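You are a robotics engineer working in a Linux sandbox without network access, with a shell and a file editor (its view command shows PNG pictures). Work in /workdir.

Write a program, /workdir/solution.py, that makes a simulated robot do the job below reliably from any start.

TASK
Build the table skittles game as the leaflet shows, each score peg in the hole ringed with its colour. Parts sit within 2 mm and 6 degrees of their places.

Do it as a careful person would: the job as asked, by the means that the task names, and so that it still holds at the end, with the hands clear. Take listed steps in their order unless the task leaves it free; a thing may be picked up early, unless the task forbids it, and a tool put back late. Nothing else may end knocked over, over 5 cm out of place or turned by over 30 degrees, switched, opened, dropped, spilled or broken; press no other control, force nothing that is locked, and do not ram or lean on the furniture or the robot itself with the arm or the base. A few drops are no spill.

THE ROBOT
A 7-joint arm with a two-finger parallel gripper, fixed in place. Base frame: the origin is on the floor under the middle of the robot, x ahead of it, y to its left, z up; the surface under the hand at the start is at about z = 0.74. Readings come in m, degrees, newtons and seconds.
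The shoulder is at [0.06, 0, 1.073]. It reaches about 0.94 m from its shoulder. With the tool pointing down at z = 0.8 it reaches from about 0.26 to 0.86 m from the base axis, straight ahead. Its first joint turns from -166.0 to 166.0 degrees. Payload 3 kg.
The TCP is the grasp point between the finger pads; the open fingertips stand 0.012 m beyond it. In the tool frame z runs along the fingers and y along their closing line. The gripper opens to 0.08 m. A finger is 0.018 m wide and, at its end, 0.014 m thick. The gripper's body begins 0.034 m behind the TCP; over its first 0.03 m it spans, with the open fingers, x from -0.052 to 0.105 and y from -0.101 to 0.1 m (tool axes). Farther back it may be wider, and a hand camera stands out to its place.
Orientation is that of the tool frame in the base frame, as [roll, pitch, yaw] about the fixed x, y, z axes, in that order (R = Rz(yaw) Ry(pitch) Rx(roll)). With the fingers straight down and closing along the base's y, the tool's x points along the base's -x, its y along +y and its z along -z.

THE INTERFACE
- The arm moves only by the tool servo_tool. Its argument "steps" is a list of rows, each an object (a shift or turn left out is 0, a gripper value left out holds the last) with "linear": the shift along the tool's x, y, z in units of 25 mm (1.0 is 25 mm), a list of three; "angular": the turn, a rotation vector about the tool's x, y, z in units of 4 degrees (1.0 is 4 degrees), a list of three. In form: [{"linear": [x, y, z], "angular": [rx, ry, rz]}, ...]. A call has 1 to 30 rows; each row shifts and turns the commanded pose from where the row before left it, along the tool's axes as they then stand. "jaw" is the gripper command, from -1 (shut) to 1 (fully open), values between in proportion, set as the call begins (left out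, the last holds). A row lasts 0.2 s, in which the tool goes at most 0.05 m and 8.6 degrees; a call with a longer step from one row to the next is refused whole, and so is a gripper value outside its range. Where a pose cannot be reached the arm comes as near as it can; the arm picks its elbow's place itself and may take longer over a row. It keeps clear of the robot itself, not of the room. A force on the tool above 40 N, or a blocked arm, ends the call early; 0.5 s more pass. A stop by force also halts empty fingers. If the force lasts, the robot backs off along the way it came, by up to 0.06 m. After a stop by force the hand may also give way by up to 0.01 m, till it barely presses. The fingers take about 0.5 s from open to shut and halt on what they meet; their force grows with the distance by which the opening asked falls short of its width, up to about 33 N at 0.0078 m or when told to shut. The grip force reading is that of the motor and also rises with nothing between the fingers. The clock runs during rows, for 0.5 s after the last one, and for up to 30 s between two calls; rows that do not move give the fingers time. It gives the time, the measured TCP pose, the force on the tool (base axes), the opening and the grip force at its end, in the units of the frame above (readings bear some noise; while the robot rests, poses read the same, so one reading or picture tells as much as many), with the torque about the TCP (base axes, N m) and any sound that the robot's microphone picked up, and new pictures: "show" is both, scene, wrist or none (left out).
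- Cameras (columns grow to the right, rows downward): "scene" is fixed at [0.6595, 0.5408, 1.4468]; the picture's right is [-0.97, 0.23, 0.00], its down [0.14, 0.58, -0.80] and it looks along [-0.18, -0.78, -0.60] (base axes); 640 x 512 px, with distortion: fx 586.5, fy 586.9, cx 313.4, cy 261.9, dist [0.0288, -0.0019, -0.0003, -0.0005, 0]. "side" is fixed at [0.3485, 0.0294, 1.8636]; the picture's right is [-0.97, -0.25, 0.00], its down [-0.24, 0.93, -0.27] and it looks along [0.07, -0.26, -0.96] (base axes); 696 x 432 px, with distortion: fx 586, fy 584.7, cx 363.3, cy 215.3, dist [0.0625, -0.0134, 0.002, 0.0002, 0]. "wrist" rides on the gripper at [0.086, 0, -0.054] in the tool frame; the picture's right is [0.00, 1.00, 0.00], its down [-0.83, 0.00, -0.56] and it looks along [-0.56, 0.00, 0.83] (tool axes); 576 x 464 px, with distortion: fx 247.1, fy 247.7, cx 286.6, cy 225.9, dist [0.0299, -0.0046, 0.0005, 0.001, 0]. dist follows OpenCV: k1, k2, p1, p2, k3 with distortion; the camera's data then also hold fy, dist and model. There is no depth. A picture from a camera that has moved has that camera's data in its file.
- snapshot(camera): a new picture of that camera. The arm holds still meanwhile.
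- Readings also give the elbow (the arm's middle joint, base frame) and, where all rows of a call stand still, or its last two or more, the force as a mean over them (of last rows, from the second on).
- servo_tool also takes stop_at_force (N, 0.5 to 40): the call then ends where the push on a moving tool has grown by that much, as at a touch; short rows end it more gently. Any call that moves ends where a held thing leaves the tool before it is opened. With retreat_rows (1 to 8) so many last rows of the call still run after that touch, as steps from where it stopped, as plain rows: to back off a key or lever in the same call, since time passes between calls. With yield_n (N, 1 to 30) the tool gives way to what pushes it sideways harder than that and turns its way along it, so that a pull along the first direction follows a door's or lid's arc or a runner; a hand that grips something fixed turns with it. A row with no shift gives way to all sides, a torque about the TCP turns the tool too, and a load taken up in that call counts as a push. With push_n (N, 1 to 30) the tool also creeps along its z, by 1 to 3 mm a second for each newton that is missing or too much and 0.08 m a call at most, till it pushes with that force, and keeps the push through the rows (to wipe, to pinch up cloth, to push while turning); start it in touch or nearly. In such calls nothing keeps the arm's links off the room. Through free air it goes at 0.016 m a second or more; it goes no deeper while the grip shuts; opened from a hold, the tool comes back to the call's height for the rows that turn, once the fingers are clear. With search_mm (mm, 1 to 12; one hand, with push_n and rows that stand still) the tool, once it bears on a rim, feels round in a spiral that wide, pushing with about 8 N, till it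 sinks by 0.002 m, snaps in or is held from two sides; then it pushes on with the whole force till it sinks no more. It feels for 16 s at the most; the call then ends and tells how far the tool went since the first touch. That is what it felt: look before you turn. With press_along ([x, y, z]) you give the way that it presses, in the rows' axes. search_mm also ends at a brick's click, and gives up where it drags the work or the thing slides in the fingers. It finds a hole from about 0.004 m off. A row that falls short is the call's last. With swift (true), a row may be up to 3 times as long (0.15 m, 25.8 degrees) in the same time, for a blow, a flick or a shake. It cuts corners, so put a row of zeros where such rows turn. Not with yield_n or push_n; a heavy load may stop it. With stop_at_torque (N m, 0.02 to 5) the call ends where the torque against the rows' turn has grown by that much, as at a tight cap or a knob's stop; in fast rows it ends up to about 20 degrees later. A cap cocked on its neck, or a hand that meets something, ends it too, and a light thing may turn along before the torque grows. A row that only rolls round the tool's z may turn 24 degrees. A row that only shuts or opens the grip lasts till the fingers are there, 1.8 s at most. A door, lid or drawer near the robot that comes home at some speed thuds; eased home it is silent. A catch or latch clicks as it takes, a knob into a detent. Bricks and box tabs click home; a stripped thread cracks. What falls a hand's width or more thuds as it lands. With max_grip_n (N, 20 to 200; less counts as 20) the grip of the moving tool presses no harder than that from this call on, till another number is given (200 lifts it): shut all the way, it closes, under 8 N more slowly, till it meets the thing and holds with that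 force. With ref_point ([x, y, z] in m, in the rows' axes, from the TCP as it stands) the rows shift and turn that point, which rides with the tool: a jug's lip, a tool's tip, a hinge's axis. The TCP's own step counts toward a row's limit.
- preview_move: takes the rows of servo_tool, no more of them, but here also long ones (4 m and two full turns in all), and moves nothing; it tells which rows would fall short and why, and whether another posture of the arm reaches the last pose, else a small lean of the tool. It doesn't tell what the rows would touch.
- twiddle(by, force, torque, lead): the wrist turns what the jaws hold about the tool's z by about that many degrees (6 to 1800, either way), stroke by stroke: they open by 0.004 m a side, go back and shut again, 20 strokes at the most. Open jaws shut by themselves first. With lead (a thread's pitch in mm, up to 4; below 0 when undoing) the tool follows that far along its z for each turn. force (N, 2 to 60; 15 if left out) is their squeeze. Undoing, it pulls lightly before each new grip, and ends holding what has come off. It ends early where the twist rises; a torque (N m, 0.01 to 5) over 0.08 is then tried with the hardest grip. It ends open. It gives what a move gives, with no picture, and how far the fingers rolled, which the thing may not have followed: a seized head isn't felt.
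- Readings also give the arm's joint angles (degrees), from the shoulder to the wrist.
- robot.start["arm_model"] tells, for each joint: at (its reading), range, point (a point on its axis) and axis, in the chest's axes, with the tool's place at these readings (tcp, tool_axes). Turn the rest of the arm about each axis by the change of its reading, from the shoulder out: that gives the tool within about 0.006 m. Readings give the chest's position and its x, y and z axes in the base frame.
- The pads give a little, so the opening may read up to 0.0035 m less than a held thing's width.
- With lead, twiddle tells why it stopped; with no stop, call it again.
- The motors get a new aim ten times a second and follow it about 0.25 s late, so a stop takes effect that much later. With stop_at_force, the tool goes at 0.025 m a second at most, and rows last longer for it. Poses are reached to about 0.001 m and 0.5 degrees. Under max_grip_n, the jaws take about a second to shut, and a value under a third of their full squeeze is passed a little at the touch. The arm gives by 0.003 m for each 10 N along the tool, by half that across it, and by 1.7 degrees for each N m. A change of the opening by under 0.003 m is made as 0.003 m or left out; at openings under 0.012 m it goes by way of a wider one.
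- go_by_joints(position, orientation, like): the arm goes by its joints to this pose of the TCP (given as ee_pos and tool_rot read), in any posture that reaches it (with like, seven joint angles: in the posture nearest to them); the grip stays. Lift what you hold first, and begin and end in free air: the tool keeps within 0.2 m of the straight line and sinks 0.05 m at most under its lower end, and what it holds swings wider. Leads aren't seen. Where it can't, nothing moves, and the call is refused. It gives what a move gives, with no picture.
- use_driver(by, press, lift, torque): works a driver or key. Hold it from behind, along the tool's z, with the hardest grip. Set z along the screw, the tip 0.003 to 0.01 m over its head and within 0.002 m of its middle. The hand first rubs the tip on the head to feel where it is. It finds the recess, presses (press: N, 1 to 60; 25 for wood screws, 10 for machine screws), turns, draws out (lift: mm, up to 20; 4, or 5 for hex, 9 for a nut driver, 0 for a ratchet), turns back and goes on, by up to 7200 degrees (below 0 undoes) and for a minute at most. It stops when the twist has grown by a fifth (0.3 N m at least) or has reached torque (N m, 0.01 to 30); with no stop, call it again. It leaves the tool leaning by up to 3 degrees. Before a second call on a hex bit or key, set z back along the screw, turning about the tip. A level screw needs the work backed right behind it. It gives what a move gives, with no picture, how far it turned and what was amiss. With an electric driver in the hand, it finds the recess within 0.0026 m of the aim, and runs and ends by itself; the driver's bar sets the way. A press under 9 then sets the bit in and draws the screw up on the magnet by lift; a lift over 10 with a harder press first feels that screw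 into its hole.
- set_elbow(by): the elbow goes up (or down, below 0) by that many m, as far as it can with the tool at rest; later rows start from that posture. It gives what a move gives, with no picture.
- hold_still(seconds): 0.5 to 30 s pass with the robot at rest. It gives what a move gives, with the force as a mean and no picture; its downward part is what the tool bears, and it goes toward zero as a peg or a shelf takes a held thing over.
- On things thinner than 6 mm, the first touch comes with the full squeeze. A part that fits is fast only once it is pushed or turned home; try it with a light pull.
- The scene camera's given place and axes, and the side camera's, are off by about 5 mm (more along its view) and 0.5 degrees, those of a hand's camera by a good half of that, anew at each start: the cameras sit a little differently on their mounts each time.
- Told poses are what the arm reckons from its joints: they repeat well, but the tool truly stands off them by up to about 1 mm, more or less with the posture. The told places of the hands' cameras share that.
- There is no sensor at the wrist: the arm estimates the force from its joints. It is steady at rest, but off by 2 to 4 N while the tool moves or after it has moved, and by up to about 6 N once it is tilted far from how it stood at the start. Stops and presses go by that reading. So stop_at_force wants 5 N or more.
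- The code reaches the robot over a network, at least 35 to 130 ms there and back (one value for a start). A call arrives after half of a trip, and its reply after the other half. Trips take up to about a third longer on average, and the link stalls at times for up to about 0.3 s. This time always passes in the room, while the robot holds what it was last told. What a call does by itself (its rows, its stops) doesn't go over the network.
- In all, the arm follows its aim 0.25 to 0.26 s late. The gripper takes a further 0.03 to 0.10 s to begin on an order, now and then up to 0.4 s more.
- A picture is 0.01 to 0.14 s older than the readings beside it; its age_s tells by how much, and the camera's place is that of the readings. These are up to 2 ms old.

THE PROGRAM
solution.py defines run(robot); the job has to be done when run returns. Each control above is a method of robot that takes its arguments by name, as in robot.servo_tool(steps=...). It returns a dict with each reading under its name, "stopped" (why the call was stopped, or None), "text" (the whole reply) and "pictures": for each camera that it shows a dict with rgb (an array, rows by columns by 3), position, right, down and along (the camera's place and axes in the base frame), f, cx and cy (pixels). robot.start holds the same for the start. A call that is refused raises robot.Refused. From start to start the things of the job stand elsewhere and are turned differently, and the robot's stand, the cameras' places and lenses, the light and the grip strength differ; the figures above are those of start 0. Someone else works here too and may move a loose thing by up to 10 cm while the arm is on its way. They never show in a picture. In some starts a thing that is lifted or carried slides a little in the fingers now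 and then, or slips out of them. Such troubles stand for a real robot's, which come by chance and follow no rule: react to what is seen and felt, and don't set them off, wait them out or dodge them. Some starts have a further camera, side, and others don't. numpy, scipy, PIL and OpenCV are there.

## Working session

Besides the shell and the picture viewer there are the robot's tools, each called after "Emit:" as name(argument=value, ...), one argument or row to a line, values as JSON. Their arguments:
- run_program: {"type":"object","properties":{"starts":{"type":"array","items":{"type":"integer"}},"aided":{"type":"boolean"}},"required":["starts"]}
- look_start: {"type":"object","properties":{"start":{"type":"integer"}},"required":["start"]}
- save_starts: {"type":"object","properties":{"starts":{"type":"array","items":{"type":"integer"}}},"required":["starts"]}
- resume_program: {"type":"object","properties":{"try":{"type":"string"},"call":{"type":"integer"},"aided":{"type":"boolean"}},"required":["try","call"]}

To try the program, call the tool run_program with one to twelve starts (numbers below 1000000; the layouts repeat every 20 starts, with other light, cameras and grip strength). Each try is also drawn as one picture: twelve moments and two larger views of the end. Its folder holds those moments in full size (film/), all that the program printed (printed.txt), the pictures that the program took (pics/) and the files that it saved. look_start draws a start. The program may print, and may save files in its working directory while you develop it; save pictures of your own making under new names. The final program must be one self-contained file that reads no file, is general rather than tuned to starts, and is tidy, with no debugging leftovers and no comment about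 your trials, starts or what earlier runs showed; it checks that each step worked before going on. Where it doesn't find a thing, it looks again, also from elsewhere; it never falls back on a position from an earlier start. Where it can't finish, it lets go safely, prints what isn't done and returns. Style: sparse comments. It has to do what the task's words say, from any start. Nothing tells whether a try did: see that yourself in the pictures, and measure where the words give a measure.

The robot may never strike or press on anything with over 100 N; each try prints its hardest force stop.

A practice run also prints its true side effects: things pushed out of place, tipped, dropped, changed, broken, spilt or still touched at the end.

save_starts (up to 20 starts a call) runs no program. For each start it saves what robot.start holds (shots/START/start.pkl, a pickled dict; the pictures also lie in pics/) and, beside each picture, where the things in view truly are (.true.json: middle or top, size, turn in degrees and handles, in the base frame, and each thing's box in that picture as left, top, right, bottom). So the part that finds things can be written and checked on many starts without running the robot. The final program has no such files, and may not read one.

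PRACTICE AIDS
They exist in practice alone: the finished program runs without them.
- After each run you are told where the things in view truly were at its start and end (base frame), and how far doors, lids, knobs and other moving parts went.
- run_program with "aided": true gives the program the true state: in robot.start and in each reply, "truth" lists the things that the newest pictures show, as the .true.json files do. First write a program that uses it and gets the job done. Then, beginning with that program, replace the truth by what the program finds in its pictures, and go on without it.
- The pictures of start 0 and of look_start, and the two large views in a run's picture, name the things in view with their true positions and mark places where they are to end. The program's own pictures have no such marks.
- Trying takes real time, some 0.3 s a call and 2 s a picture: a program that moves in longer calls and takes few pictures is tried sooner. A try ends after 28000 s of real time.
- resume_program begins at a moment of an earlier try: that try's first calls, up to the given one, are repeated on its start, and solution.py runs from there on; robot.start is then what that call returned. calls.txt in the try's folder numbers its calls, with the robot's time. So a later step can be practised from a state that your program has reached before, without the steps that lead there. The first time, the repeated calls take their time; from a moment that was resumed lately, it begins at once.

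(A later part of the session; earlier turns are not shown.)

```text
   found [('top', array([-48., -12.,  41.]), 113, np.float64(0.47))] {}
aim(0.6 q0.43)  DRAG[ -4. -25.] touch0.6 F[-0.  2.  0.] F[ 1. -2.  6.]
19 1220s top [-48. -12.  41.] p90 L22 aim(0.7 q0.53) t[-0.1 -0.1 -0.7] w8.6 SLID(-3.0 1.4 5.4 q0.52/0.81) MAT SLID(-2.1 0.7 5.8 q0.41/0.77) h(-0.0 0.1 0.0 q0.83/0.81)  down-0.6 F-1
   inspect top [358. -64.  27.] t49.0 q0.52 moved 2.0 sure 0.00
19 1293s top [358. -64.  27.] p0 L48 aim(0.6 q0.42) t[0.6 0.2 0. ] w9.2 h(-0.0 -0.0 0.0 q0.76/0.79) b(0.5 -0.2 0.0|0.98 105) b(-0.4 0.0 -0.0|0.99 81) 0.4 0.4 0.2  end[ 0.3 -0.   0. ] F1 b(0.2 0.2 -0.0|0.99 87) to(0.3 q0.63 m0.74)
   audit b(-0.2 0.4 0.1|0.98 294) lo(1.1 q0.62 m0.87) lo(0.8 q0.59 m0.79) sh(1.1 q0.62 m0.89) sh(1.3 q0.63 m0.84) po(0.8 q0.52 m0.79) po(0.4 q0.62 m0.76) po(1.0 q0.59 m0.74) po(1.0 q0.54 m0.72) ki(0.7 q0.81 m0.96) sk(1.1 q0.55 m0.76) sk(1.1 q0.22 m0.30) sk(0.6 q0.65 m0.86) sk(1.0 q0.64 m0.86) sk(1.1 q0.22 m0.33) sk(0.8 q0.56 m0.79) sk(0.7 q0.48 m0.78) bl(2.2 q0.37 m0.64) re(0.9 q0.42 m0.78) sk(1.0 q0.58 m0.79) to(0.5 q0.59 m0.74)

The game is built.
--------------------------------------------------------------------------------------------------------------------------------------------------------------------------------------------------------------------------------------------------------------------------------------------------------------------------------------------------------------------------------------------------------------------------------------------------------------------------------------------------------------------------------------------------------------------------------------------------------------------------------------------------------------------------------------------------------------------------------------------------------------------------------------------------------------------------------------------------------------------------------------------------------------------------------------------------------------------------------------------------------------------------------------------------------------------------------------------------------------------------------------------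 time 1342.4 []

start 47: the program ran to its end; ended at 1013 s after 498 calls; force stops 0; side effects: none; picture: runs/029_start47/film.png
truly, at the start (base frame, m): skittle table middle [0.378, 0.52, 0.758], turned -45.0 degrees; corner post middle [0.085, 0.852, 0.764], turned -4.0 degrees; corner post middle [0.214, 0.716, 0.773], turned 34.0 degrees; corner post middle [0.175, 0.76, 0.773], turned 128.0 degrees; corner post middle [0.268, 0.79, 0.773], turned 98.0 degrees; long rail middle [0.081, 0.605, 0.766], turned -45.0 degrees; short rail middle [0.141, 0.664, 0.766], turned -45.0 degrees; long rail middle [0.111, 0.634, 0.766], turned -45.0 degrees; short rail middle [0.137, 0.819, 0.763], turned 49.0 degrees; small skittle middle [0.648, 0.209, 0.771], turned 126.0 degrees; small skittle middle [0.499, 0.351, 0.78], turned -45.0 degrees; small skittle middle [0.699, 0.348, 0.78], turned 140.0 degrees; small skittle middle [0.425, 0.251, 0.78], turned 8.0 degrees; king skittle middle [0.479, 0.39, 0.786], turned 50.0 degrees; small skittle middle [0.58, 0.365, 0.78], turned 51.0 degrees; small skittle middle [0.542, 0.27, 0.78], turned 35.0 degrees
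truly, at the end (base frame, m): skittle table middle [0.378, 0.52, 0.758], turned -45.0 degrees; corner post middle [0.396, 0.389, 0.781], turned 45.0 degrees; corner post middle [0.51, 0.502, 0.781], turned 135.0 degrees; corner post middle [0.361, 0.651, 0.781], turned -135.0 degrees; corner post middle [0.248, 0.538, 0.781], turned -46.0 degrees; long rail middle [0.322, 0.464, 0.781], turned -45.0 degrees; short rail middle [0.305, 0.595, 0.781], turned -135.0 degrees; long rail middle [0.435, 0.577, 0.781], turned -45.0 degrees; short rail middle [0.453, 0.446, 0.781], turned -135.0 degrees; small skittle middle [0.434, 0.541, 0.795], turned -134.0 degrees; small skittle middle [0.358, 0.54, 0.795], turned 101.0 degrees; small skittle middle [0.358, 0.465, 0.795], turned 56.0 degrees; small skittle middle [0.434, 0.464, 0.795], turned 117.0 degrees; king skittle middle [0.396, 0.502, 0.801], turned 167.0 degrees; small skittle middle [0.396, 0.465, 0.795], turned 86.0 degrees; small skittle middle [0.396, 0.54, 0.795], turned 118.0 degrees
.3  0.2 -0.1] F1 b(0.0 0.0 0.0|0.00 0) sk(0.3 q0.36 m0.73)
17 869s blue peg [330.  60.  39.] p0 L0 aim(0.6 q0.85) t[-0.1 -0.1 -0.2] w10.7 h(0.0 -0.1 0.3 q0.92/0.90) b(-0.3 -0.1 -0.0|0.86 119) b(0.2 0.3 0.0|0.75 42) 0.0  end[-0.2  0.4  0.5] F2 b(0.1 -0.0 -0.0|1.00 80) bl(0.4 q0.30 m0.71)
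18 915s red peg [190.  60.  39.] p0 L0 aim(0.3 q0.76) t[ 0.1 -0.1 -0. ] w10.7 h(0.1 -0.1 0.3 q0.91/0.91) b(-0.4 -0.1 0.0|1.00 104) b(0.3 -0.1 0.0|0.88 25) 0.2  end[ 0.   0.5 10. ] F2 SEARCH[-0.7  1.1 -3.4] b(-0.3 0.6 -0.0|1.00 53) re(0.7 q0.61 m0.73)
   posture [-1.  3.  5.  0. -0.  0.] [   9.   21.   11.  124.   -6.   35. -131.] [  20.   20.    0.  124.   -0.   36. -136.] [  20.   20.    0.  124.    0.   36. -136.]
19 966s top [379. -78.  35.] p0 L0 aim(0.2 q0.69) t[ 0.2 -0.7  0.6] w9.2 h(0.2 0.1 -0.1 q0.79/0.80) b(0.2 -0.2 0.0|1.00 90) b(-0.0 0.3 0.0|0.95 58) 0.3  end[ 0.1  0.2 -0.3] F0 b(-0.0 -0.3 -0.1|1.00 73) to(1.0 q0.65 m0.77)
   audit b(0.0 -0.1 0.0|0.99 295) lo(1.2 q0.64 m0.79) lo(0.7 q0.65 m0.86) sh(0.4 q0.73 m0.85) sh(0.7 q0.53 m0.88) po(0.5 q0.58 m0.79) po(0.8 q0.64 m0.81) po(1.2 q0.50 m0.76) po(0.9 q0.56 m0.73) ki(0.4 q0.85 m0.98) sk(0.6 q0.40 m0.81) sk(0.9 q0.34 m0.74) sk(0.6 q0.43 m0.85) sk(0.6 q0.51 m0.84) sk(0.8 q0.52 m0.85) sk(0.9 q0.51 m0.84) sk(0.5 q0.53 m0.87) sk(0.3 q0.44 m0.81) bl(0.6 q0.44 m0.69) re(0.6 q0.51 m0.80) to(0.7 q0.62 m0.76)

The game is built.
--------------------------------------------------------------------------------------------------------------------------------------------------------------------------------------------------------------------------------------------------------------------------------------------------------------------------------------------------------------------------------------------------------------------------------------------------------------------------------------------------------------------------------------------------------------------------------------------------------------------------------------------------------------------------------------------------------------------------------------------------------------------------------------------------------------------------------------------------------------------------------------------------------------------------------------------------------------------------------------------------------------------------------------------------------------------------------------------------------------------------------------------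 time 1013.1 []

start 48: the program ran to its end; ended at 1399 s after 695 calls; force stops 0; side effects: none; picture: runs/029_start48/film.png
truly, at the start (base frame, m): skittle table middle [0.409, -0.349, 0.758], turned -134.0 degrees; corner post middle [0.682, -0.013, 0.764], turned 107.0 degrees; corner post middle [0.75, -0.126, 0.773], turned -57.0 degrees; corner post middle [0.641, -0.169, 0.773], turned 164.0 degrees; corner post middle [0.587, -0.223, 0.773], turned -35.0 degrees; long rail middle [0.491, -0.052, 0.766], turned -134.0 degrees; short rail middle [0.66, -0.24, 0.763], turned 39.0 degrees; long rail middle [0.521, -0.081, 0.766], turned -134.0 degrees; short rail middle [0.581, -0.14, 0.766], turned -134.0 degrees; small skittle middle [0.087, -0.454, 0.78], turned -28.0 degrees; small skittle middle [0.402, -0.622, 0.749], turned -130.0 degrees; small skittle middle [0.187, -0.479, 0.78], turned 158.0 degrees; small skittle middle [0.042, -0.473, 0.78], turned 18.0 degrees; king skittle middle [0.332, -0.557, 0.786], turned 36.0 degrees; small skittle middle [0.207, -0.587, 0.78], turned -29.0 degrees; small skittle middle [0.273, -0.726, 0.749], turned -147.0 degrees
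truly, at the end (base frame, m): skittle table middle [0.409, -0.349, 0.758], turned -134.0 degrees; corner post middle [0.278, -0.368, 0.781], turned -44.0 degrees; corner post middle [0.425, -0.218, 0.781], turned -135.0 degrees; corner post middle [0.539, -0.331, 0.781], turned 136.0 degrees; corner post middle [0.393, -0.48, 0.781], turned 45.0 degrees; long rail middle [0.351, -0.293, 0.781], turned 46.0 degrees; short rail middle [0.336, -0.424, 0.781], turned -45.0 degrees; long rail middle [0.466, -0.406, 0.781], turned 46.0 degrees; short rail middle [0.482, -0.275, 0.781], turned 135.0 degrees; small skittle middle [0.429, -0.405, 0.795], turned 94.0 degrees; small skittle middle [0.354, -0.406, 0.795], turned 17.0 degrees; small skittle middle [0.429, -0.367, 0.795], turned -90.0 degrees; small skittle middle [0.353, -0.329, 0.795], turned 150.0 degrees; king skittle middle [0.391, -0.367, 0.801], turned -85.0 degrees; small skittle middle [0.391, -0.329, 0.795], turned 62.0 degrees; small skittle middle [0.392, -0.405, 0.795], turned -179.0 degrees
-0.1 -0.4] w14.0 h(-0.2 -0.3 -0.0 q0.81/0.82) b(-0.1 -0.1 0.0|0.95 55) b(-0.1 -0.2 -0.1|0.70 10) 0.3 0.2  end[-0.2  0.2 -0.1] F0 b(0.0 0.0 0.0|0.00 0) sk(0.5 q0.61 m0.83)
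   inspect blue peg [330.  60.  39.] t0.0 q0.61 moved 0.5 sure 0.00
17 1277s blue peg [330.  60.  39.] p0 L0 aim(0.3 q0.61) t[-0.5 -0.4 -0.2] w10.9 h(0.1 0.0 0.2 q0.87/0.89) b(0.0 -0.0 -0.1|1.00 95) b(-0.3 0.2 0.0|0.94 80) 0.9 0.2  end[-0.4  0.9  0.1] F0 b(0.3 -0.4 -0.0|0.99 75) bl(0.8 q0.51 m0.74)
18 1312s red peg [190.  60.  39.] p0 L0 aim(0.1 q0.82) t[-0.2 -0.3 -0.4] w10.9 h(-0.1 -0.1 0.2 q0.89/0.87) b(0.2 0.0 0.0|1.00 103) b(-0.2 0.2 -0.0|0.87 31) 0.2  end[ 0.1  0.9 -0.1] F3 b(-0.1 0.2 0.1|1.00 54) re(0.9 q0.64 m0.73)
19 1344s top [ 254. -156.   35.] p0 L0 aim(0.3 q0.59) t[0.1 0.3 0.6] w9.1 h(0.1 0.0 0.2 q0.64/0.58) b(0.1 0.2 -0.1|0.99 103) b(-0.2 -0.7 0.0|0.99 70) 0.9 0.7 0.3  end[-0.4 -0.2 -0.6] F-0 b(-0.1 0.1 -0.0|0.97 94) to(1.7 q0.44 m0.77)
   audit b(0.0 0.1 0.1|0.97 293) lo(0.5 q0.67 m0.82) lo(0.8 q0.67 m0.82) sh(0.5 q0.72 m0.85) sh(0.7 q0.59 m0.83) po(0.6 q0.53 m0.71) po(0.5 q0.56 m0.72) po(0.7 q0.58 m0.74) po(1.1 q0.52 m0.67) ki(0.6 q0.75 m0.96) sk(0.4 q0.43 m0.80) sk(0.6 q0.47 m0.88) sk(0.6 q0.45 m0.76) sk(1.0 q0.44 m0.71) sk(0.4 q0.46 m0.78) sk(0.7 q0.49 m0.80) sk(0.6 q0.47 m0.83) bl(1.3 q0.46 m0.70) re(1.2 q0.41 m0.71) to(0.6 q0.59 m0.81) sk(0.6 q0.47 m0.82)

The game is built.
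-------------------------------------------------------------------------------------------------------------------------------------------------------------------------------------------------------------------------------------------------------------------------------------------------------------------------------------------------------------------------------------------------------------------------------------------------------------------------------------------------------------------------------------------------------------------------------------------------------------------------------------------------------------------------------------------------------------------------------------------------------------------------------------------------------------------------------------------------------------------------------------------------------------------------------------------------------------------------------------------------------------------------------------------------------------------------------------------------------------------------------------------- time 1398.6 []

start 49: the program ran to its end; ended at 1388 s after 643 calls; force stops 0; side effects: none; picture: runs/029_start49/film.png
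truly, at the start (base frame, m): skittle table middle [0.343, 0.484, 0.758], turned -45.0 degrees; corner post middle [0.094, 0.757, 0.773], turned 22.0 degrees; corner post middle [0.089, 0.846, 0.751], turned -146.0 degrees; corner post middle [0.161, 0.653, 0.773], turned -51.0 degrees; corner post middle [0.259, 0.71, 0.773], turned -83.0 degrees; long rail middle [0.046, 0.569, 0.766], turned -45.0 degrees; short rail middle [0.08, 0.653, 0.766], turned 134.0 degrees; long rail middle [0.076, 0.599, 0.766], turned -45.0 degrees; short rail middle [0.026, 0.755, 0.744], turned -137.0 degrees; small skittle middle [0.498, 0.174, 0.78], turned 102.0 degrees; small skittle middle [0.351, 0.225, 0.78], turned 92.0 degrees; small skittle middle [0.541, 0.315, 0.78], turned 77.0 degrees; small skittle middle [0.595, 0.261, 0.78], turned -71.0 degrees; king skittle middle [0.303, 0.271, 0.786], turned -156.0 degrees; small skittle middle [0.625, 0.223, 0.78], turned 126.0 degrees; small skittle middle [0.586, 0.185, 0.78], turned 115.0 degrees
truly, at the end (base frame, m): skittle table middle [0.341, 0.484, 0.758], turned -44.0 degrees; corner post middle [0.21, 0.5, 0.781], turned -44.0 degrees; corner post middle [0.36, 0.353, 0.781], turned 46.0 degrees; corner post middle [0.322, 0.615, 0.781], turned -134.0 degrees; corner post middle [0.472, 0.468, 0.781], turned 135.0 degrees; long rail middle [0.397, 0.542, 0.781], turned -44.0 degrees; short rail middle [0.266, 0.558, 0.781], turned -134.0 degrees; long rail middle [0.285, 0.427, 0.781], turned -45.0 degrees; short rail middle [0.415, 0.41, 0.781], turned 46.0 degrees; small skittle middle [0.397, 0.467, 0.795], turned -28.0 degrees; small skittle middle [0.398, 0.429, 0.795], turned 35.0 degrees; small skittle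 middle [0.32, 0.466, 0.795], turned 154.0 degrees; small skittle middle [0.36, 0.428, 0.795], turned -17.0 degrees; king skittle middle [0.359, 0.466, 0.801], turned 41.0 degrees; small skittle middle [0.321, 0.504, 0.795], turned -154.0 degrees; small skittle middle [0.396, 0.505, 0.795], turned -130.0 degrees
m(0.4 q0.71) t[ 0.  -0.2 -0.5] w13.6 h(0.0 0.0 -0.1 q0.86/0.86) b(-0.2 -0.1 0.0|0.96 35) b(-0.0 -0.3 -0.1|0.34 8) 0.5 0.6 0.3  end[ 0.1  0.2 -0.3] F2 b(0.0 0.0 0.0|0.00 0) sk(0.7 q0.56 m0.85)
17 1248s blue peg [330.  60.  39.] p0 L0 aim(0.6 q0.74) t[ 0.3  0.3 -0.2] w10.4 h(0.1 0.0 0.2 q0.91/0.91) b(0.3 -0.1 -0.1|0.99 108) b(-0.3 -0.0 0.0|0.99 86) 0.5 0.4 0.4 0.5 0.6 0.7 0.9 1.0  end[-0.5  0.3 -0.3] F-1 b(-0.1 -0.3 0.0|0.98 83) bl(1.0 q0.71 m0.83)
18 1294s red peg [190.  60.  39.] p0 L0 aim(0.2 q0.79) t[-0.4  0.  -0.6] w10.4 h(0.1 0.1 0.2 q0.85/0.86) b(0.5 0.2 0.0|1.00 95) b(0.2 0.1 0.0|1.00 80) 0.6 0.5 1.0 0.9 0.8 0.9 0.8 0.9  end[-0.6  0.2 -0.1] F2 b(-0.2 0.4 -0.0|1.00 74) re(1.1 q0.68 m0.81)
19 1338s top [296. 114.  35.] p0 L0 aim(0.4 q0.51) t[ 0.7 -0.2  0.3] w9.2 h(0.2 0.0 0.1 q0.87/0.85) b(-0.3 -0.2 -0.0|1.00 88) b(-0.1 0.1 -0.0|0.94 70) 0.5 0.1  end[ 0.5 -0.2 -0.5] F0 b(0.1 0.1 0.1|0.97 71) to(0.5 q0.60 m0.77)
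   audit b(0.1 -0.1 -0.1|0.99 296) lo(0.8 q0.63 m0.85) lo(0.7 q0.67 m0.82) sh(1.6 q0.68 m0.81) sh(1.0 q0.69 m0.89) po(1.3 q0.55 m0.76) po(0.5 q0.58 m0.75) po(0.3 q0.57 m0.72) po(1.0 q0.55 m0.72) ki(0.5 q0.87 m0.97) sk(0.8 q0.48 m0.76) sk(0.6 q0.51 m0.79) sk(0.6 q0.53 m0.82) sk(0.4 q0.55 m0.81) sk(0.5 q0.63 m0.87) sk(0.5 q0.54 m0.84) sk(0.6 q0.56 m0.81) sk(0.7 q0.57 m0.88) bl(0.7 q0.48 m0.73) re(0.9 q0.57 m0.78) to(0.4 q0.58 m0.75)

The game is built.
-------------------------------------------------------------------------------------------------------------------------------------------------------------------------------------------------------------------------------------------------------------------------------------------------------------------------------------------------------------------------------------------------------------------------------------------------------------------------------------------------------------------------------------------------------------------------------------------------------------------------------------------------------------------------------------------------------------------------------------------------------------------------------------------------------------------------------------------------------------------------------------------------------------------------------------------------------------------------------------------------------------------------------------------------------------------------------------------------------------------------------------------- time 1388.3 []

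start 50: the program ran to its end; ended at 1062 s after 548 calls; force stops 0; side effects: none; picture: runs/029_start50/film.png
truly, at the start (base frame, m): skittle table middle [0.343, 0.484, 0.758], turned -45.0 degrees; corner post middle [0.152, 0.692, 0.773], turned -48.0 degrees; corner post middle [0.212, 0.703, 0.773], turned 13.0 degrees; corner post middle [0.018, 0.714, 0.773], turned 55.0 degrees; corner post middle [0.267, 0.806, 0.751], turned -64.0 degrees; long rail middle [-0.027, 0.619, 0.763], turned 126.0 degrees; short rail middle [0.105, 0.629, 0.766], turned -45.0 degrees; long rail middle [0.076, 0.599, 0.766], turned -45.0 degrees; short rail middle [0.145, 0.757, 0.763], turned 46.0 degrees; small skittle middle [0.478, 0.099, 0.78], turned -90.0 degrees; small skittle middle [0.22, 0.351, 0.78], turned -110.0 degrees; small skittle middle [0.479, 0.3, 0.78], turned 165.0 degrees; small skittle middle [0.518, 0.229, 0.78], turned -135.0 degrees; king skittle middle [0.441, 0.327, 0.786], turned -131.0 degrees; small skittle middle [0.564, 0.163, 0.78], turned 84.0 degrees; small skittle middle [0.537, 0.33, 0.78], turned 179.0 degrees
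truly, at the end (base frame, m): skittle table middle [0.343, 0.485, 0.758], turned -45.0 degrees; corner post middle [0.326, 0.616, 0.781], turned -134.0 degrees; corner post middle [0.474, 0.467, 0.781], turned 135.0 degrees; corner post middle [0.212, 0.503, 0.781], turned -45.0 degrees; corner post middle [0.36, 0.354, 0.781], turned 45.0 degrees; long rail middle [0.4, 0.541, 0.781], turned 135.0 degrees; short rail middle [0.269, 0.559, 0.781], turned -135.0 degrees; long rail middle [0.286, 0.429, 0.781], turned -45.0 degrees; short rail middle [0.417, 0.41, 0.781], turned 45.0 degrees; small skittle middle [0.36, 0.429, 0.795], turned -135.0 degrees; small skittle middle [0.398, 0.467, 0.795], turned -26.0 degrees; small skittle middle [0.322, 0.429, 0.795], turned -87.0 degrees; small skittle middle [0.399, 0.506, 0.795], turned 176.0 degrees; king skittle middle [0.36, 0.467, 0.801], turned 174.0 degrees; small skittle middle [0.36, 0.505, 0.795], turned 33.0 degrees; small skittle middle [0.322, 0.505, 0.795], turned -157.0 degrees
 b(0.0 0.0 0.0|0.00 0) sk(0.8 q0.48 m0.77)
17 921s blue peg [330.  60.  39.] p0 L0 aim(0.4 q0.65) t[ 0.2 -0.  -0.5] w10.7 h(0.1 0.1 0.2 q0.82/0.92) b(-0.4 -0.5 -0.1|0.97 119) b(-0.2 0.1 -0.0|0.96 98) 0.8 0.9 1.0 0.7 0.8 1.0 1.5 0.8  end[-0.5  0.5  9.9] F1 SEARCH[-1.2  0.5 -1.9] b(0.3 0.4 0.0|1.00 90) bl(0.8 q0.66 m0.77)
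   posture [ 1.  2.  6. -0.  1.  0.] [ 47.  26.  -6. 115.   6.  39.   5.] [ 40.  25.   0. 115.   0.  39.   9.] [ 40.  25.   1. 116.  -1.  39.   9.]
18 982s red peg [190.  60.  38.] p0 L0 aim(0.5 q0.80) t[-0.3 -0.1 -0.8] w10.7 h(-0.1 -0.0 -0.0 q0.88/0.88) b(-0.3 -0.1 0.1|1.00 105) b(-0.1 -0.1 -0.0|0.89 26) 0.4 0.3  end[ 0.2 -0.2 -0.2] F2 b(0.1 0.1 0.1|0.96 57) re(0.7 q0.40 m0.60)
19 1016s top [ 260. -125.   35.] p0 L0 aim(0.8 q0.62) t[ 0.  -0.1  0.1] w9.1 h(0.3 0.2 0.1 q0.68/0.69) b(0.1 0.1 -0.1|0.98 99) b(0.3 -0.2 -0.0|0.95 76) 0.2  end[-0.3  0.4 -0.8] F2 b(-0.2 -0.1 -0.1|0.98 84) to(0.5 q0.64 m0.89)
   audit b(-0.0 0.3 0.1|0.98 294) lo(0.7 q0.67 m0.86) lo(0.8 q0.72 m0.86) sh(0.8 q0.56 m0.86) sh(1.5 q0.72 m0.83) po(0.6 q0.53 m0.70) po(0.6 q0.56 m0.75) po(0.6 q0.54 m0.80) po(1.0 q0.59 m0.73) ki(0.5 q0.83 m0.95) sk(0.6 q0.65 m0.84) sk(0.6 q0.43 m0.76) sk(0.5 q0.45 m0.69) sk(1.1 q0.53 m0.79) sk(0.6 q0.47 m0.79) sk(0.8 q0.58 m0.82) sk(0.5 q0.45 m0.76) sk(0.8 q0.50 m0.73) bl(0.6 q0.42 m0.64) re(0.4 q0.51 m0.71) to(0.6 q0.63 m0.77)

The game is built.
--------------------------------------------------------------------------------------------------------------------------------------------------------------------------------------------------------------------------------------------------------------------------------------------------------------------------------------------------------------------------------------------------------------------------------------------------------------------------------------------------------------------------------------------------------------------------------------------------------------------------------------------------------------------------------------------------------------------------------------------------------------------------------------------------------------------------------------------------------------------------------------------------------------------------------------------------------------------------------------------------------------------------------------------------------------------------------------------------------------------------------------------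 time 1061.8 []
```

```bash
cd /workdir; python3 dev/show.py 029
```

```text
== 029_start31
Trouble: the post slid in the fingers and has to be taken anew.
1 206s post [-171 25 33] p0 L0 SLID(-0.1 17.1 0.0 q0.39/0.61) MAT SLID(-0.4 17.8 -0.2 q0.28/0.60) down-0.1
 shifted short rail [-270.16 -66.16 26.09] [-269.95 -66.5 23 ] 3.1343348383608656 0.5148938460828845
Trouble: something is in the way of the post.
Trouble: the post could not be set down.
1 296s post [-337 48 33] p0 L0 SLID(-0.9 18.5 -3.6 q0.26/0.56) MAT SLID(-1.0 18.5 -3.6 q0.29/0.58) [stopped in row 8: the held thing left the tool; the commande] down50.4
 shifted short rail [-269.84 -66.53 23 ] [-270.21 -66.12 26.21] 3.2621400734344634 0.7763674503733227
 found [('post', ([-221., 48., 20]), 90, 0.76)] {}
 inspect post [-221 48 20] t90.0 q0.83 moved 0.4 sure 0.15
3 577s post [-221 48 20] p90 L0 down-0.2
3 637s post [260 -80 20] p45 L44 down0.2
Trouble: the short rail slid in the fingers and has to be taken anew.
6 816s short rail [-270 -66 26] p0 L0 SLID(0.2 14.2 0.5 q0.14/0.83) MAT SLID(0.1 14.6 0.3 q0.06/0.84) down0.3
17 1313s blue peg [330 60 39] p0 L0 0.4 end[-0.9 0.6 9.5] SEARCH[0.3 -0.5 -3 ]
The game is built.
 time 1463.5 []
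== 029_start33
 TRAVEL stopped in row 4: the held thing left the tool [-375.9 -43.82 3.93 0.39 0.01 102.64] [71.3 38.4 0.8 93.1 -0.9 48.4 40.2] [38.76 20.38 0 121.87 0.36 37.79 -96.46]
Trouble: stopped in row 4: the held thing left the tool.
1 222s post [-271 125 33] p0 L0 [stopped in row 4: the held thing left the tool; the commande]
 found [('post', ([-261., 156., 11]), 90, 0.73)] {}
 inspect post [-262 156 11] t90.0 q0.78 moved 0.6 sure 0.09
3 482s post [-262 156 11] p90 L0 down-0.3
3 540s post [-240 86 20] p45 L45 down0.2
17 1128s blue peg [330 60 39] p0 L0 0.5 end[-0.9 1.6 10.1] SEARCH[-0.7 1.1 -4 ]
 posture [-1 0 4 -0 0 0] [42 22 -12 122 8 36 18] [30 21 0 123 0 36 24] [30 21 0 123 -0 36 24]
The game is built.
 time 1280.9 []
== 029_start40
Stopped: the board's marks were not seen clearly.
Not in place: post, post, post, post, long rail, long rail, short rail, short rail, king, skittle, skittle, skittle, skittle, skittle, skittle, skittle, skittle, blue peg, red peg, top
 time 73.4 ['post', 'post', 'post', 'post', 'long rail', 'long rail', 'short rail', 'short rail', 'king', 'skittle', 'skittle', 'skittle', 'skittle', 'skittle', 'skittle', 'skittle', 'skittle', 'blue peg', 'red peg', 'top']
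== 029_start41
 found [('short rail', ([-428., 35., 19]), 7, 0.81)] {}
 TRAVEL stopped in row 9: the held thing left the tool [-72.41 38.75 -7.19 -0.06 -0.36 25.29] [28.8 41.2 10.1 87.6 -8.3 51.8 -23.1] [30.41 39.26 0 89.89 -0.14 50.95 -59.48]
Trouble: stopped in row 9: the held thing left the tool.
0 119s post [-358 -55 33] p0 L0 [stopped in row 9: the held thing left the tool; the commande]
 found [('post', ([-247., 46., 20]), 90, 0.72)] {}
0 245s post [-268 104 33] p12 L12
1 275s post [-341 26 33] p12 L12
2 347s post [-353 122 33] p35 L34
3 426s post [-248 46 20] p90 L0 down-0.2
3 481s post [-220 85 20] p45 L45 down0.4
3 542s post [360 -20 33] p0 L0 0.4 end[-0 0.4 9.3] SEARCH[-0.7 -0.1 0.3]
Trouble: the short rail slid in the fingers and has to be taken anew.
7 715s short rail [-429 35 19] p35 L40 SLID(-3.9 15.7 0.2 q0.52/0.81) MAT SLID(-0.8 9.4 -3.2 q0.56/0.79) down-5.1
 inspect short rail [-381 -68 23] t0.0 q0.81 moved 2.1
The game is built.
 time 1280.0 []
== 029_start42
The game is built.
 time 932.5 []
== 029_start43
 found [('skittle', ([359., 183., 9]), 94, 0.67)] {}
 TRAVEL stopped in row 30: the held thing left the tool [38.17 -2.69 -7.18 -0.16 0.15 -23.36] [92.4 27.9 -45.4 121.6 30.1 41.9 48.8] [43.75 20 0 122.47 -0.08 37.61 88.77]
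Trouble: stopped in row 30: the held thing left the tool.
1 177s post [-321 56 33] p0 L0 [stopped in row 30: the held thing left the tool; the command]
 found [('post', ([68., 79., 51]), 0, 0.65)] {}
1 305s post [68 79 51] p0 L0 0.4 end[-0.1 0.3 9.1] SEARCH[-3 -4.5 0.1] b(-0.7 -0.1 0.1|0.12 125) b(-2.9 -3.5 -0.3|0.87 128)
 TRAVEL stopped in row 5: the held thing left the tool [0.42 -0.05 -3.43 0.31 -0 0.16] [41.8 6.9 11.2 138.6 -2.9 34.7 -4.3] [53.21 6.9 0 138.49 -0.01 34.72 -6.64]
Trouble: stopped in row 5: the held thing left the tool.
8 619s king [170 -10 46] p0 L0 [stopped in row 5: the held thing left the tool; the commande]
 found [('king', ([45., 1., 64]), 0, 0.82)] {}
Trouble: there is no room to leave the skittle as it is held.
16 1037s skittle [359 183 9] p90 L3
 found [('skittle', ([360., 182., 9]), 94, 0.69)] {}
Trouble: there is no room to leave the skittle as it is held.
16 1192s skittle [360 183 9] p90 L3
 found [('skittle', ([360., 184., 9]), 94, 0.67)] {}
Trouble: there is no room to leave the skittle as it is held.
16 1344s skittle [359 184 9] p90 L3
 found [('skittle', ([359., 183., 9]), 94, 0.7)] {}
Trouble: there is no room to leave the skittle as it is held.
16 1497s skittle [360 184 9] p90 L3
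 found [('skittle', ([360., 185., 9]), 94, 0.68)] {}
Trouble: there is no room to leave the skittle as it is held.
16 1655s skittle [360 184 9] p90 L3
 found [('skittle', ([360., 185., 9]), 94, 0.68)] {}
Trouble: there is no room to leave the skittle as it is held.
16 1809s skittle [359 185 9] p90 L3
 found [('skittle', ([359., 186., 9]), 94, 0.71)] {}
Trouble: there is no room to leave the skittle as it is held.
16 1966s skittle [360 187 9] p90 L3
 found [('skittle', ([360., 186., 9]), 94, 0.69)] {}
Trouble: there is no room to leave the skittle as it is held.
16 2122s skittle [360 186 9] p90 L3
 found [('skittle', ([360., 188., 9]), 94, 0.72)] {}
18 2281s red peg [190 60 39] p0 L0 0.4 end[-0 0.7 9.7] SEARCH[-0.2 0.3 -3 ]
 posture [3 4 4 0 0 -1] [26 27 -15 114 10 40 73] [11 25 0 116 -0 39 80] [12 25 -1 116 0 39 80]
Not in place: skittle
 time 2388.0 ['skittle']
== 029_start44
 found [('post', ([-156., 175., 11]), 90, 0.7), ('top', ([296., 117., 35]), 0, 0.44)] {}
1 188s post [-379 -66 33] p0 L0 0.4 end[0.3 0.5 9.7] SEARCH[0.7 -0.3 0.3]
2 249s post [-306 -184 33] p0 L0 aim(0.6 q0.29) 0.3 end[0.3 0.2 9.4] SEARCH[0.5 -0 0.2]
Trouble: the fingers did not close squarely on the post.
3 322s post [-156 175 11] p90 L0
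 gone post [-156.46 174.77 11 ] 0.0
 found [('post', ([-92., 184., 11]), 90, 0.72)] {}
3 402s post [-92 184 11] p78 L11 down0.3
3 460s post [-300 85 20] p45 L45 down0.4
7 698s short rail [-408 82 14] p0 L0 down-0.2
 inspect top [296 117 35] t0.0 q0.40 moved 0.4
 doubt top [295.93 116.95 35.15] [0.18] aim(0.6 q0.14)
19 1256s top [296 117 35] p0 L0 aim(0.6 q0.14)
The game is built.
 time 1302.8 []
== 029_start45
 found [('top', ([274., 96., 27]), 49, 0.39)] {}
1 173s post [-315 69 33] p0 L0 b(-0.5 -0.3 0.1|0.59 110)
 shifted long rail [-269.97 -107.34 26.13] [-270.75 -111.47 23 ] 5.442692162887015 0.7498083885474606
2 223s post [-244 18 33] p0 L0 0.9 end[-0.4 0.7 9.8] SEARCH[-0.1 0.2 0.5]
3 286s post [-440 26 24] p12 L12 0.3 end[0.9 0.5 9.2] SEARCH[0.8 -0.2 0.2]
4 322s long rail [-270 -150 26] p0 L0 SLID(0.0 2.4 2.5 q0.41/0.66) MAT SLID(0.0 2.4 2.6 q0.42/0.66) b(1.5 -1.0 -0.1|1.00 245)
 doubt long rail [-270.82 -111.75 23 ] [0.36] aim(4.1 q0.61)
 inspect long rail [-270 -108 27] t0.0 q0.62 moved 5.5
5 395s long rail [-270 -108 27] p0 L0 aim(4.1 q0.61) SLID(0.4 4.7 3.7 q0.45/0.67) MAT SLID(0.4 5.0 3.9 q0.42/0.65)
7 471s short rail [-270 -66 27] p0 L0 SLID(0.4 4.3 3.5 q0.55/0.71) MAT
 TRAVEL stopped in row 5: the held thing left the tool [141.67 77.37 -3.77 0.06 -0.09 19.74] [28.6 -1.9 9.8 148.4 0.5 33.4 -77.2] [54.96 9.94 0 132.42 -0.19 37.64 -79.84]
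Trouble: stopped in row 5: the held thing left the tool.
14 748s skittle [194 -105 40] p0 L0 [stopped in row 5: the held thing left the tool; the commande]
 found [('skittle', ([195., -106., 40]), 0, 0.73)] {}
The top is out of its place.
 gone top [-66.19 0.28 42.15] 0.08332133958492763
 found [('top', ([-50., -11., 41]), 113, 0.51)] {}
 audit 19 1049s top [274 96 27] p25 L23 h(-0.1 -0.0 -0.0 q0.07/0.37) 0.3 end[-1.9 1.7 7.5] SEARCH[-4.6 1.8 -19.5] to(0.2 q0.04 m0.07) sk(0.8 q0.20 m0.29) sk(1.1 q0.12 m0.22) to(1.3 q0.07 m0.14)
 inspect top [-50 -11 40] t118.2 q0.51 moved 3.5
 lost top [-53.88 -35.66 40.25] 0.12298397644249406
 found [('top', ([-48., -12., 41]), 113, 0.47)] {}
aim(0.6 q0.43) DRAG[-4 -25] touch0.6 F[-0 2 0] F[1 -2 6]
19 1220s top [-48 -12 41] p90 L22 SLID(-3.0 1.4 5.4 q0.52/0.81) MAT SLID(-2.1 0.7 5.8 q0.41/0.77) down-0.6
 inspect top [358 -64 27] t49.0 q0.52 moved 2.0
19 1293s top [358 -64 27] p0 L48
 audit sk(1.1 q0.22 m0.30) sk(1.1 q0.22 m0.33)
The game is built.
 time 1342.4 []
== 029_start47
2 243s post [-269 113 33] p25 L25
3 317s post [-442 27 24] p25 L24 aim(0.8 q0.23)
16 799s skittle [223 -157 40] p0 L0 1.4 end[0.5 0.7 2.5] MAT
18 915s red peg [190 60 39] p0 L0 0.2 end[0 0.5 10 ] SEARCH[-0.7 1.1 -3.4]
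 posture [-1 3 5 0 -0 0] [9 21 11 124 -6 35 -131] [20 20 0 124 -0 36 -136] [20 20 0 124 0 36 -136]
The game is built.
 time 1013.1 []
== 029_start48
 found [('skittle', ([364., 166., 9]), 94, 0.64), ('skittle', ([200., 186., 9]), 94, 0.55), ('blue peg', ([330., 60., 38]), 0, 0.44)] {}
7 468s short rail [-254 102 23] p25 L25 down-0.3
 TRAVEL stopped in row 5: the held thing left the tool [46.23 343.48 -3.47 0.02 0.06 -104.01] [-80.3 0.3 -6.4 145.6 0.3 34.1 78.5] [-47.66 13.4 0 127.2 0.02 39.32 -138.15]
Trouble: stopped in row 5: the held thing left the tool.
13 734s skittle [300 -156 40] p0 L0 [stopped in row 5: the held thing left the tool; the commande]
 found [('skittle', ([300., -157., 40]), 0, 0.61)] {}
15 934s skittle [363 167 9] p90 L3 down0.8
15 989s skittle [360 -95 18] p45 L48 down1.1
 inspect skittle [377 -109 40] t0.0 q0.54 moved 3.3
16 1102s skittle [199 186 9] p90 L3 down0.3
16 1158s skittle [360 -95 18] p45 L48 down0.5
The game is built.
 time 1398.6 []
== 029_start49
 found [('short rail', ([-416., -34., 4]), 90, 0.75), ('short rail', ([-306., -67., 26]), 2, 0.64), ('post', ([-435., 76., 11]), 90, 0.58)] {}
 shifted short rail [-415.82 -33.65 4 ] [-416.22 -33.3 5.13] 3.423358813745383 0.7202798465898284
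2 256s post [-369 17 33] p0 L0 0.6 end[0.2 0.2 9.3] SEARCH[0.5 -3 0.2] b(-1.1 -1.6 0.7|0.98 156)
 posture [-5 -4 3 0 -0 1] [94 71 -8 36 5 71 48] [91 71 0 35 -3 72 49] [91 72 -0 32 -2 74 49]
3 349s post [-435 76 11] p112 L22 down-0.2
3 410s post [-260 70 20] p45 L45 down-0.4
 posture [2 -0 4 -0 0 0] [101 52 -2 71 -2 56 71] [99 51 0 71 -4 56 71] [100 52 -2 71 -2 56 70]
 inspect short rail [-454 -45 4] t90.0 q0.76 moved 7.7
aim(1.2 q0.83) DRAG[-42 -15] touch-1.9 F[-1 1 0] F[4 3 6]
7 736s short rail [-454 -45 4] p35 L34 down0.2
7 803s short rail [200 -51 84] p35 L55 down-0.6
The game is built.
 time 1388.3 []
== 029_start50
 found [('post', ([-281., 174., 11]), 90, 0.65)] {}
2 232s post [-392 -67 33] p0 L0 0.3 end[-0.2 0.1 9.8] SEARCH[0.1 0.1 0.5]
 inspect post [-281 174 11] t90.0 q0.73 moved 0.2 sure 0.22
3 293s post [-281 174 11] p112 L21 down-0.0
 inspect post [-220 85 20] t90.0 q0.80 moved 0.2 sure 0.29
3 353s post [-220 85 20] p45 L45 SLID(-2.5 3.4 5.3 q0.51/0.67) MAT down0.0
17 921s blue peg [330 60 39] p0 L0 0.8 end[-0.5 0.5 9.9] SEARCH[-1.2 0.5 -1.9]
 posture [1 2 6 -0 1 0] [47 26 -6 115 6 39 5] [40 25 0 115 0 39 9] [40 25 1 116 -1 39 9]
The game is built.
 time 1061.8 []
```

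```bash
cd /workdir && head -8 runs/029_start45/printed.txt | cut -c1-260; grep -A12 "^18 " runs/029_start45/printed.txt | cut -c1-420; echo; grep -B3 -A1 "^1 296s" runs/029_start31/printed.txt | cut -c1-400
```

```text
   spot [ 5.76 -5.76  1.  ] 1.0046568
   cal [-2.97  0.14 -0.84 -0.   -0.16  0.66 -0.71 -1.5  -5.88 -0.12  0.41 -0.16] 0.94603629417383
   cal [-0.05  0.02  0.06  0.03  0.1  -0.73  0.59  0.15 -0.31  0.01 -0.17  0.69] 0.9341724553674755
   found [('top', array([274.,  96.,  27.]), 49, np.float64(0.39))] {}
   inspect post [-280.  109.   33.] t0.0 q0.75 moved 0.4 sure 0.92
0 121s post [-280.  109.   33.] p0 L0 aim(0.4 q0.86) t[-0.3 -0.2  0.4] w21.8 h(-0.3 -0.2 -0.0 q0.68/0.68) b(-0.0 -0.2 -0.0|0.87 215) b(-0.4 0.0 0.0|0.63 140) 0.2  end[0.5 0.6 0.4] F2 b(0.6 -0.2 0.1|0.76 185) po(1.0 q0.47 m0.81)
   inspect post [-315.   69.   33.] t0.0 q0.73 moved 0.6 sure 1.16
1 173s post [-315.   69.   33.] p0 L0 aim(0.5 q0.84) t[0.2 0.  0.1] w21.8 h(-0.2 -0.2 0.3 q0.83/0.84) b(-0.4 0.4 -0.1|0.91 164) b(-0.5 -0.3 0.1|0.59 110) 0.2  end[ 0.2 -0.1 -0.2] F2 b(0.4 0.2 0.0|0.85 126) po(0.3 q0.68 m0.83)
18 1001s red peg [190.  60.  38.] p0 L0 aim(0.5 q0.69) t[ 0.   0.3 -0.7] w10.9 h(-0.2 -0.2 0.1 q0.85/0.82) b(-0.4 0.1 0.0|0.99 104) b(0.3 -0.2 0.1|0.92 26) 0.1  end[-0.3  0.7  0.4] F3 b(-0.3 0.1 -0.0|0.98 57) re(0.8 q0.55 m0.68)
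   inspect top [274.  96.  27.] t49.0 q0.47 moved 0.4 sure 0.00
The top is out of its place.
   gone top [-66.19   0.28  42.15] 0.08332133958492763
   found [('top', array([-50., -11.,  41.]), 113, np.float64(0.51))] {}
   audit 19 1049s top [274.  96.  27.] p25 L23 aim(0.5 q0.37) t[0.8 0.3 0. ] w9.2 h(-0.1 -0.0 -0.0 q0.07/0.37) b(0.8 -0.0 -0.1|0.87 101) b(-0.6 0.0 0.0|0.79 99) 1.2 1.1 1.0 1.1 0.8 0.8 1.4 0.3  end[-1.9  1.7  7.5] F2 [stopped in row 3: it sank and bears again, or is held from t] SEARCH[ -4.6   1.8 -19.5] b(0.3 -0.0 -0.0|1.00 72) to(0.2 q0.04 m0.07) b(-0.3 -0.1 0.0|0.98 292) lo(1.3 q0.59 m0.84) lo(0.6 q0.61 m0.80) sh(

   inspect top [-50. -11.  40.] t118.2 q0.51 moved 3.5 sure 0.00
   lost top [-53.88 -35.66  40.25] 0.12298397644249406
   found [('top', array([-48., -12.,  41.]), 113, np.float64(0.47))] {}
aim(0.6 q0.43)  DRAG[ -4. -25.] touch0.6 F[-0.  2.  0.] F[ 1. -2.  6.]
19 1220s top [-48. -12.  41.] p90 L22 aim(0.7 q0.53) t[-0.1 -0.1 -0.7] w8.6 SLID(-3.0 1.4 5.4 q0.52/0.81) MAT SLID(-2.1 0.7 5.8 q0.41/0.77) h(-0.0 0.1 0.0 q0.83/0.81)  down-0.6 F-1
   inspect top [358. -64.  27.] t49.0 q0.52 moved 2.0 sure 0.00

   shifted short rail [-270.16  -66.16   26.09] [-269.95  -66.5    23.  ] 3.1343348383608656 0.5148938460828845
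Trouble: something is in the way of the post.
Trouble: the post could not be set down.
1 296s post [-337.   48.   33.] p0 L0 aim(0.6 q0.72) t[-0.2 -0.1  0.1] w21.8 h(0.1 0.0 0.0 q0.24/0.39) b(0.4 -0.1 -0.0|0.87 172)  SLID(-0.9 18.5 -3.6 q0.26/0.56) MAT h(-0.0 -0.0 -0.0 q0.23/0.40) SLID(-1.0 18.5 -3.6 q0.29/0.58) [stopped in row 8: the held thing left the tool; the commande] down50.4 F1
   shifted short rail [-269.84  -66.53   23.  ] [-270.21  -66.12   26.21] 3.2621400734344634 0.7763674503733227
```

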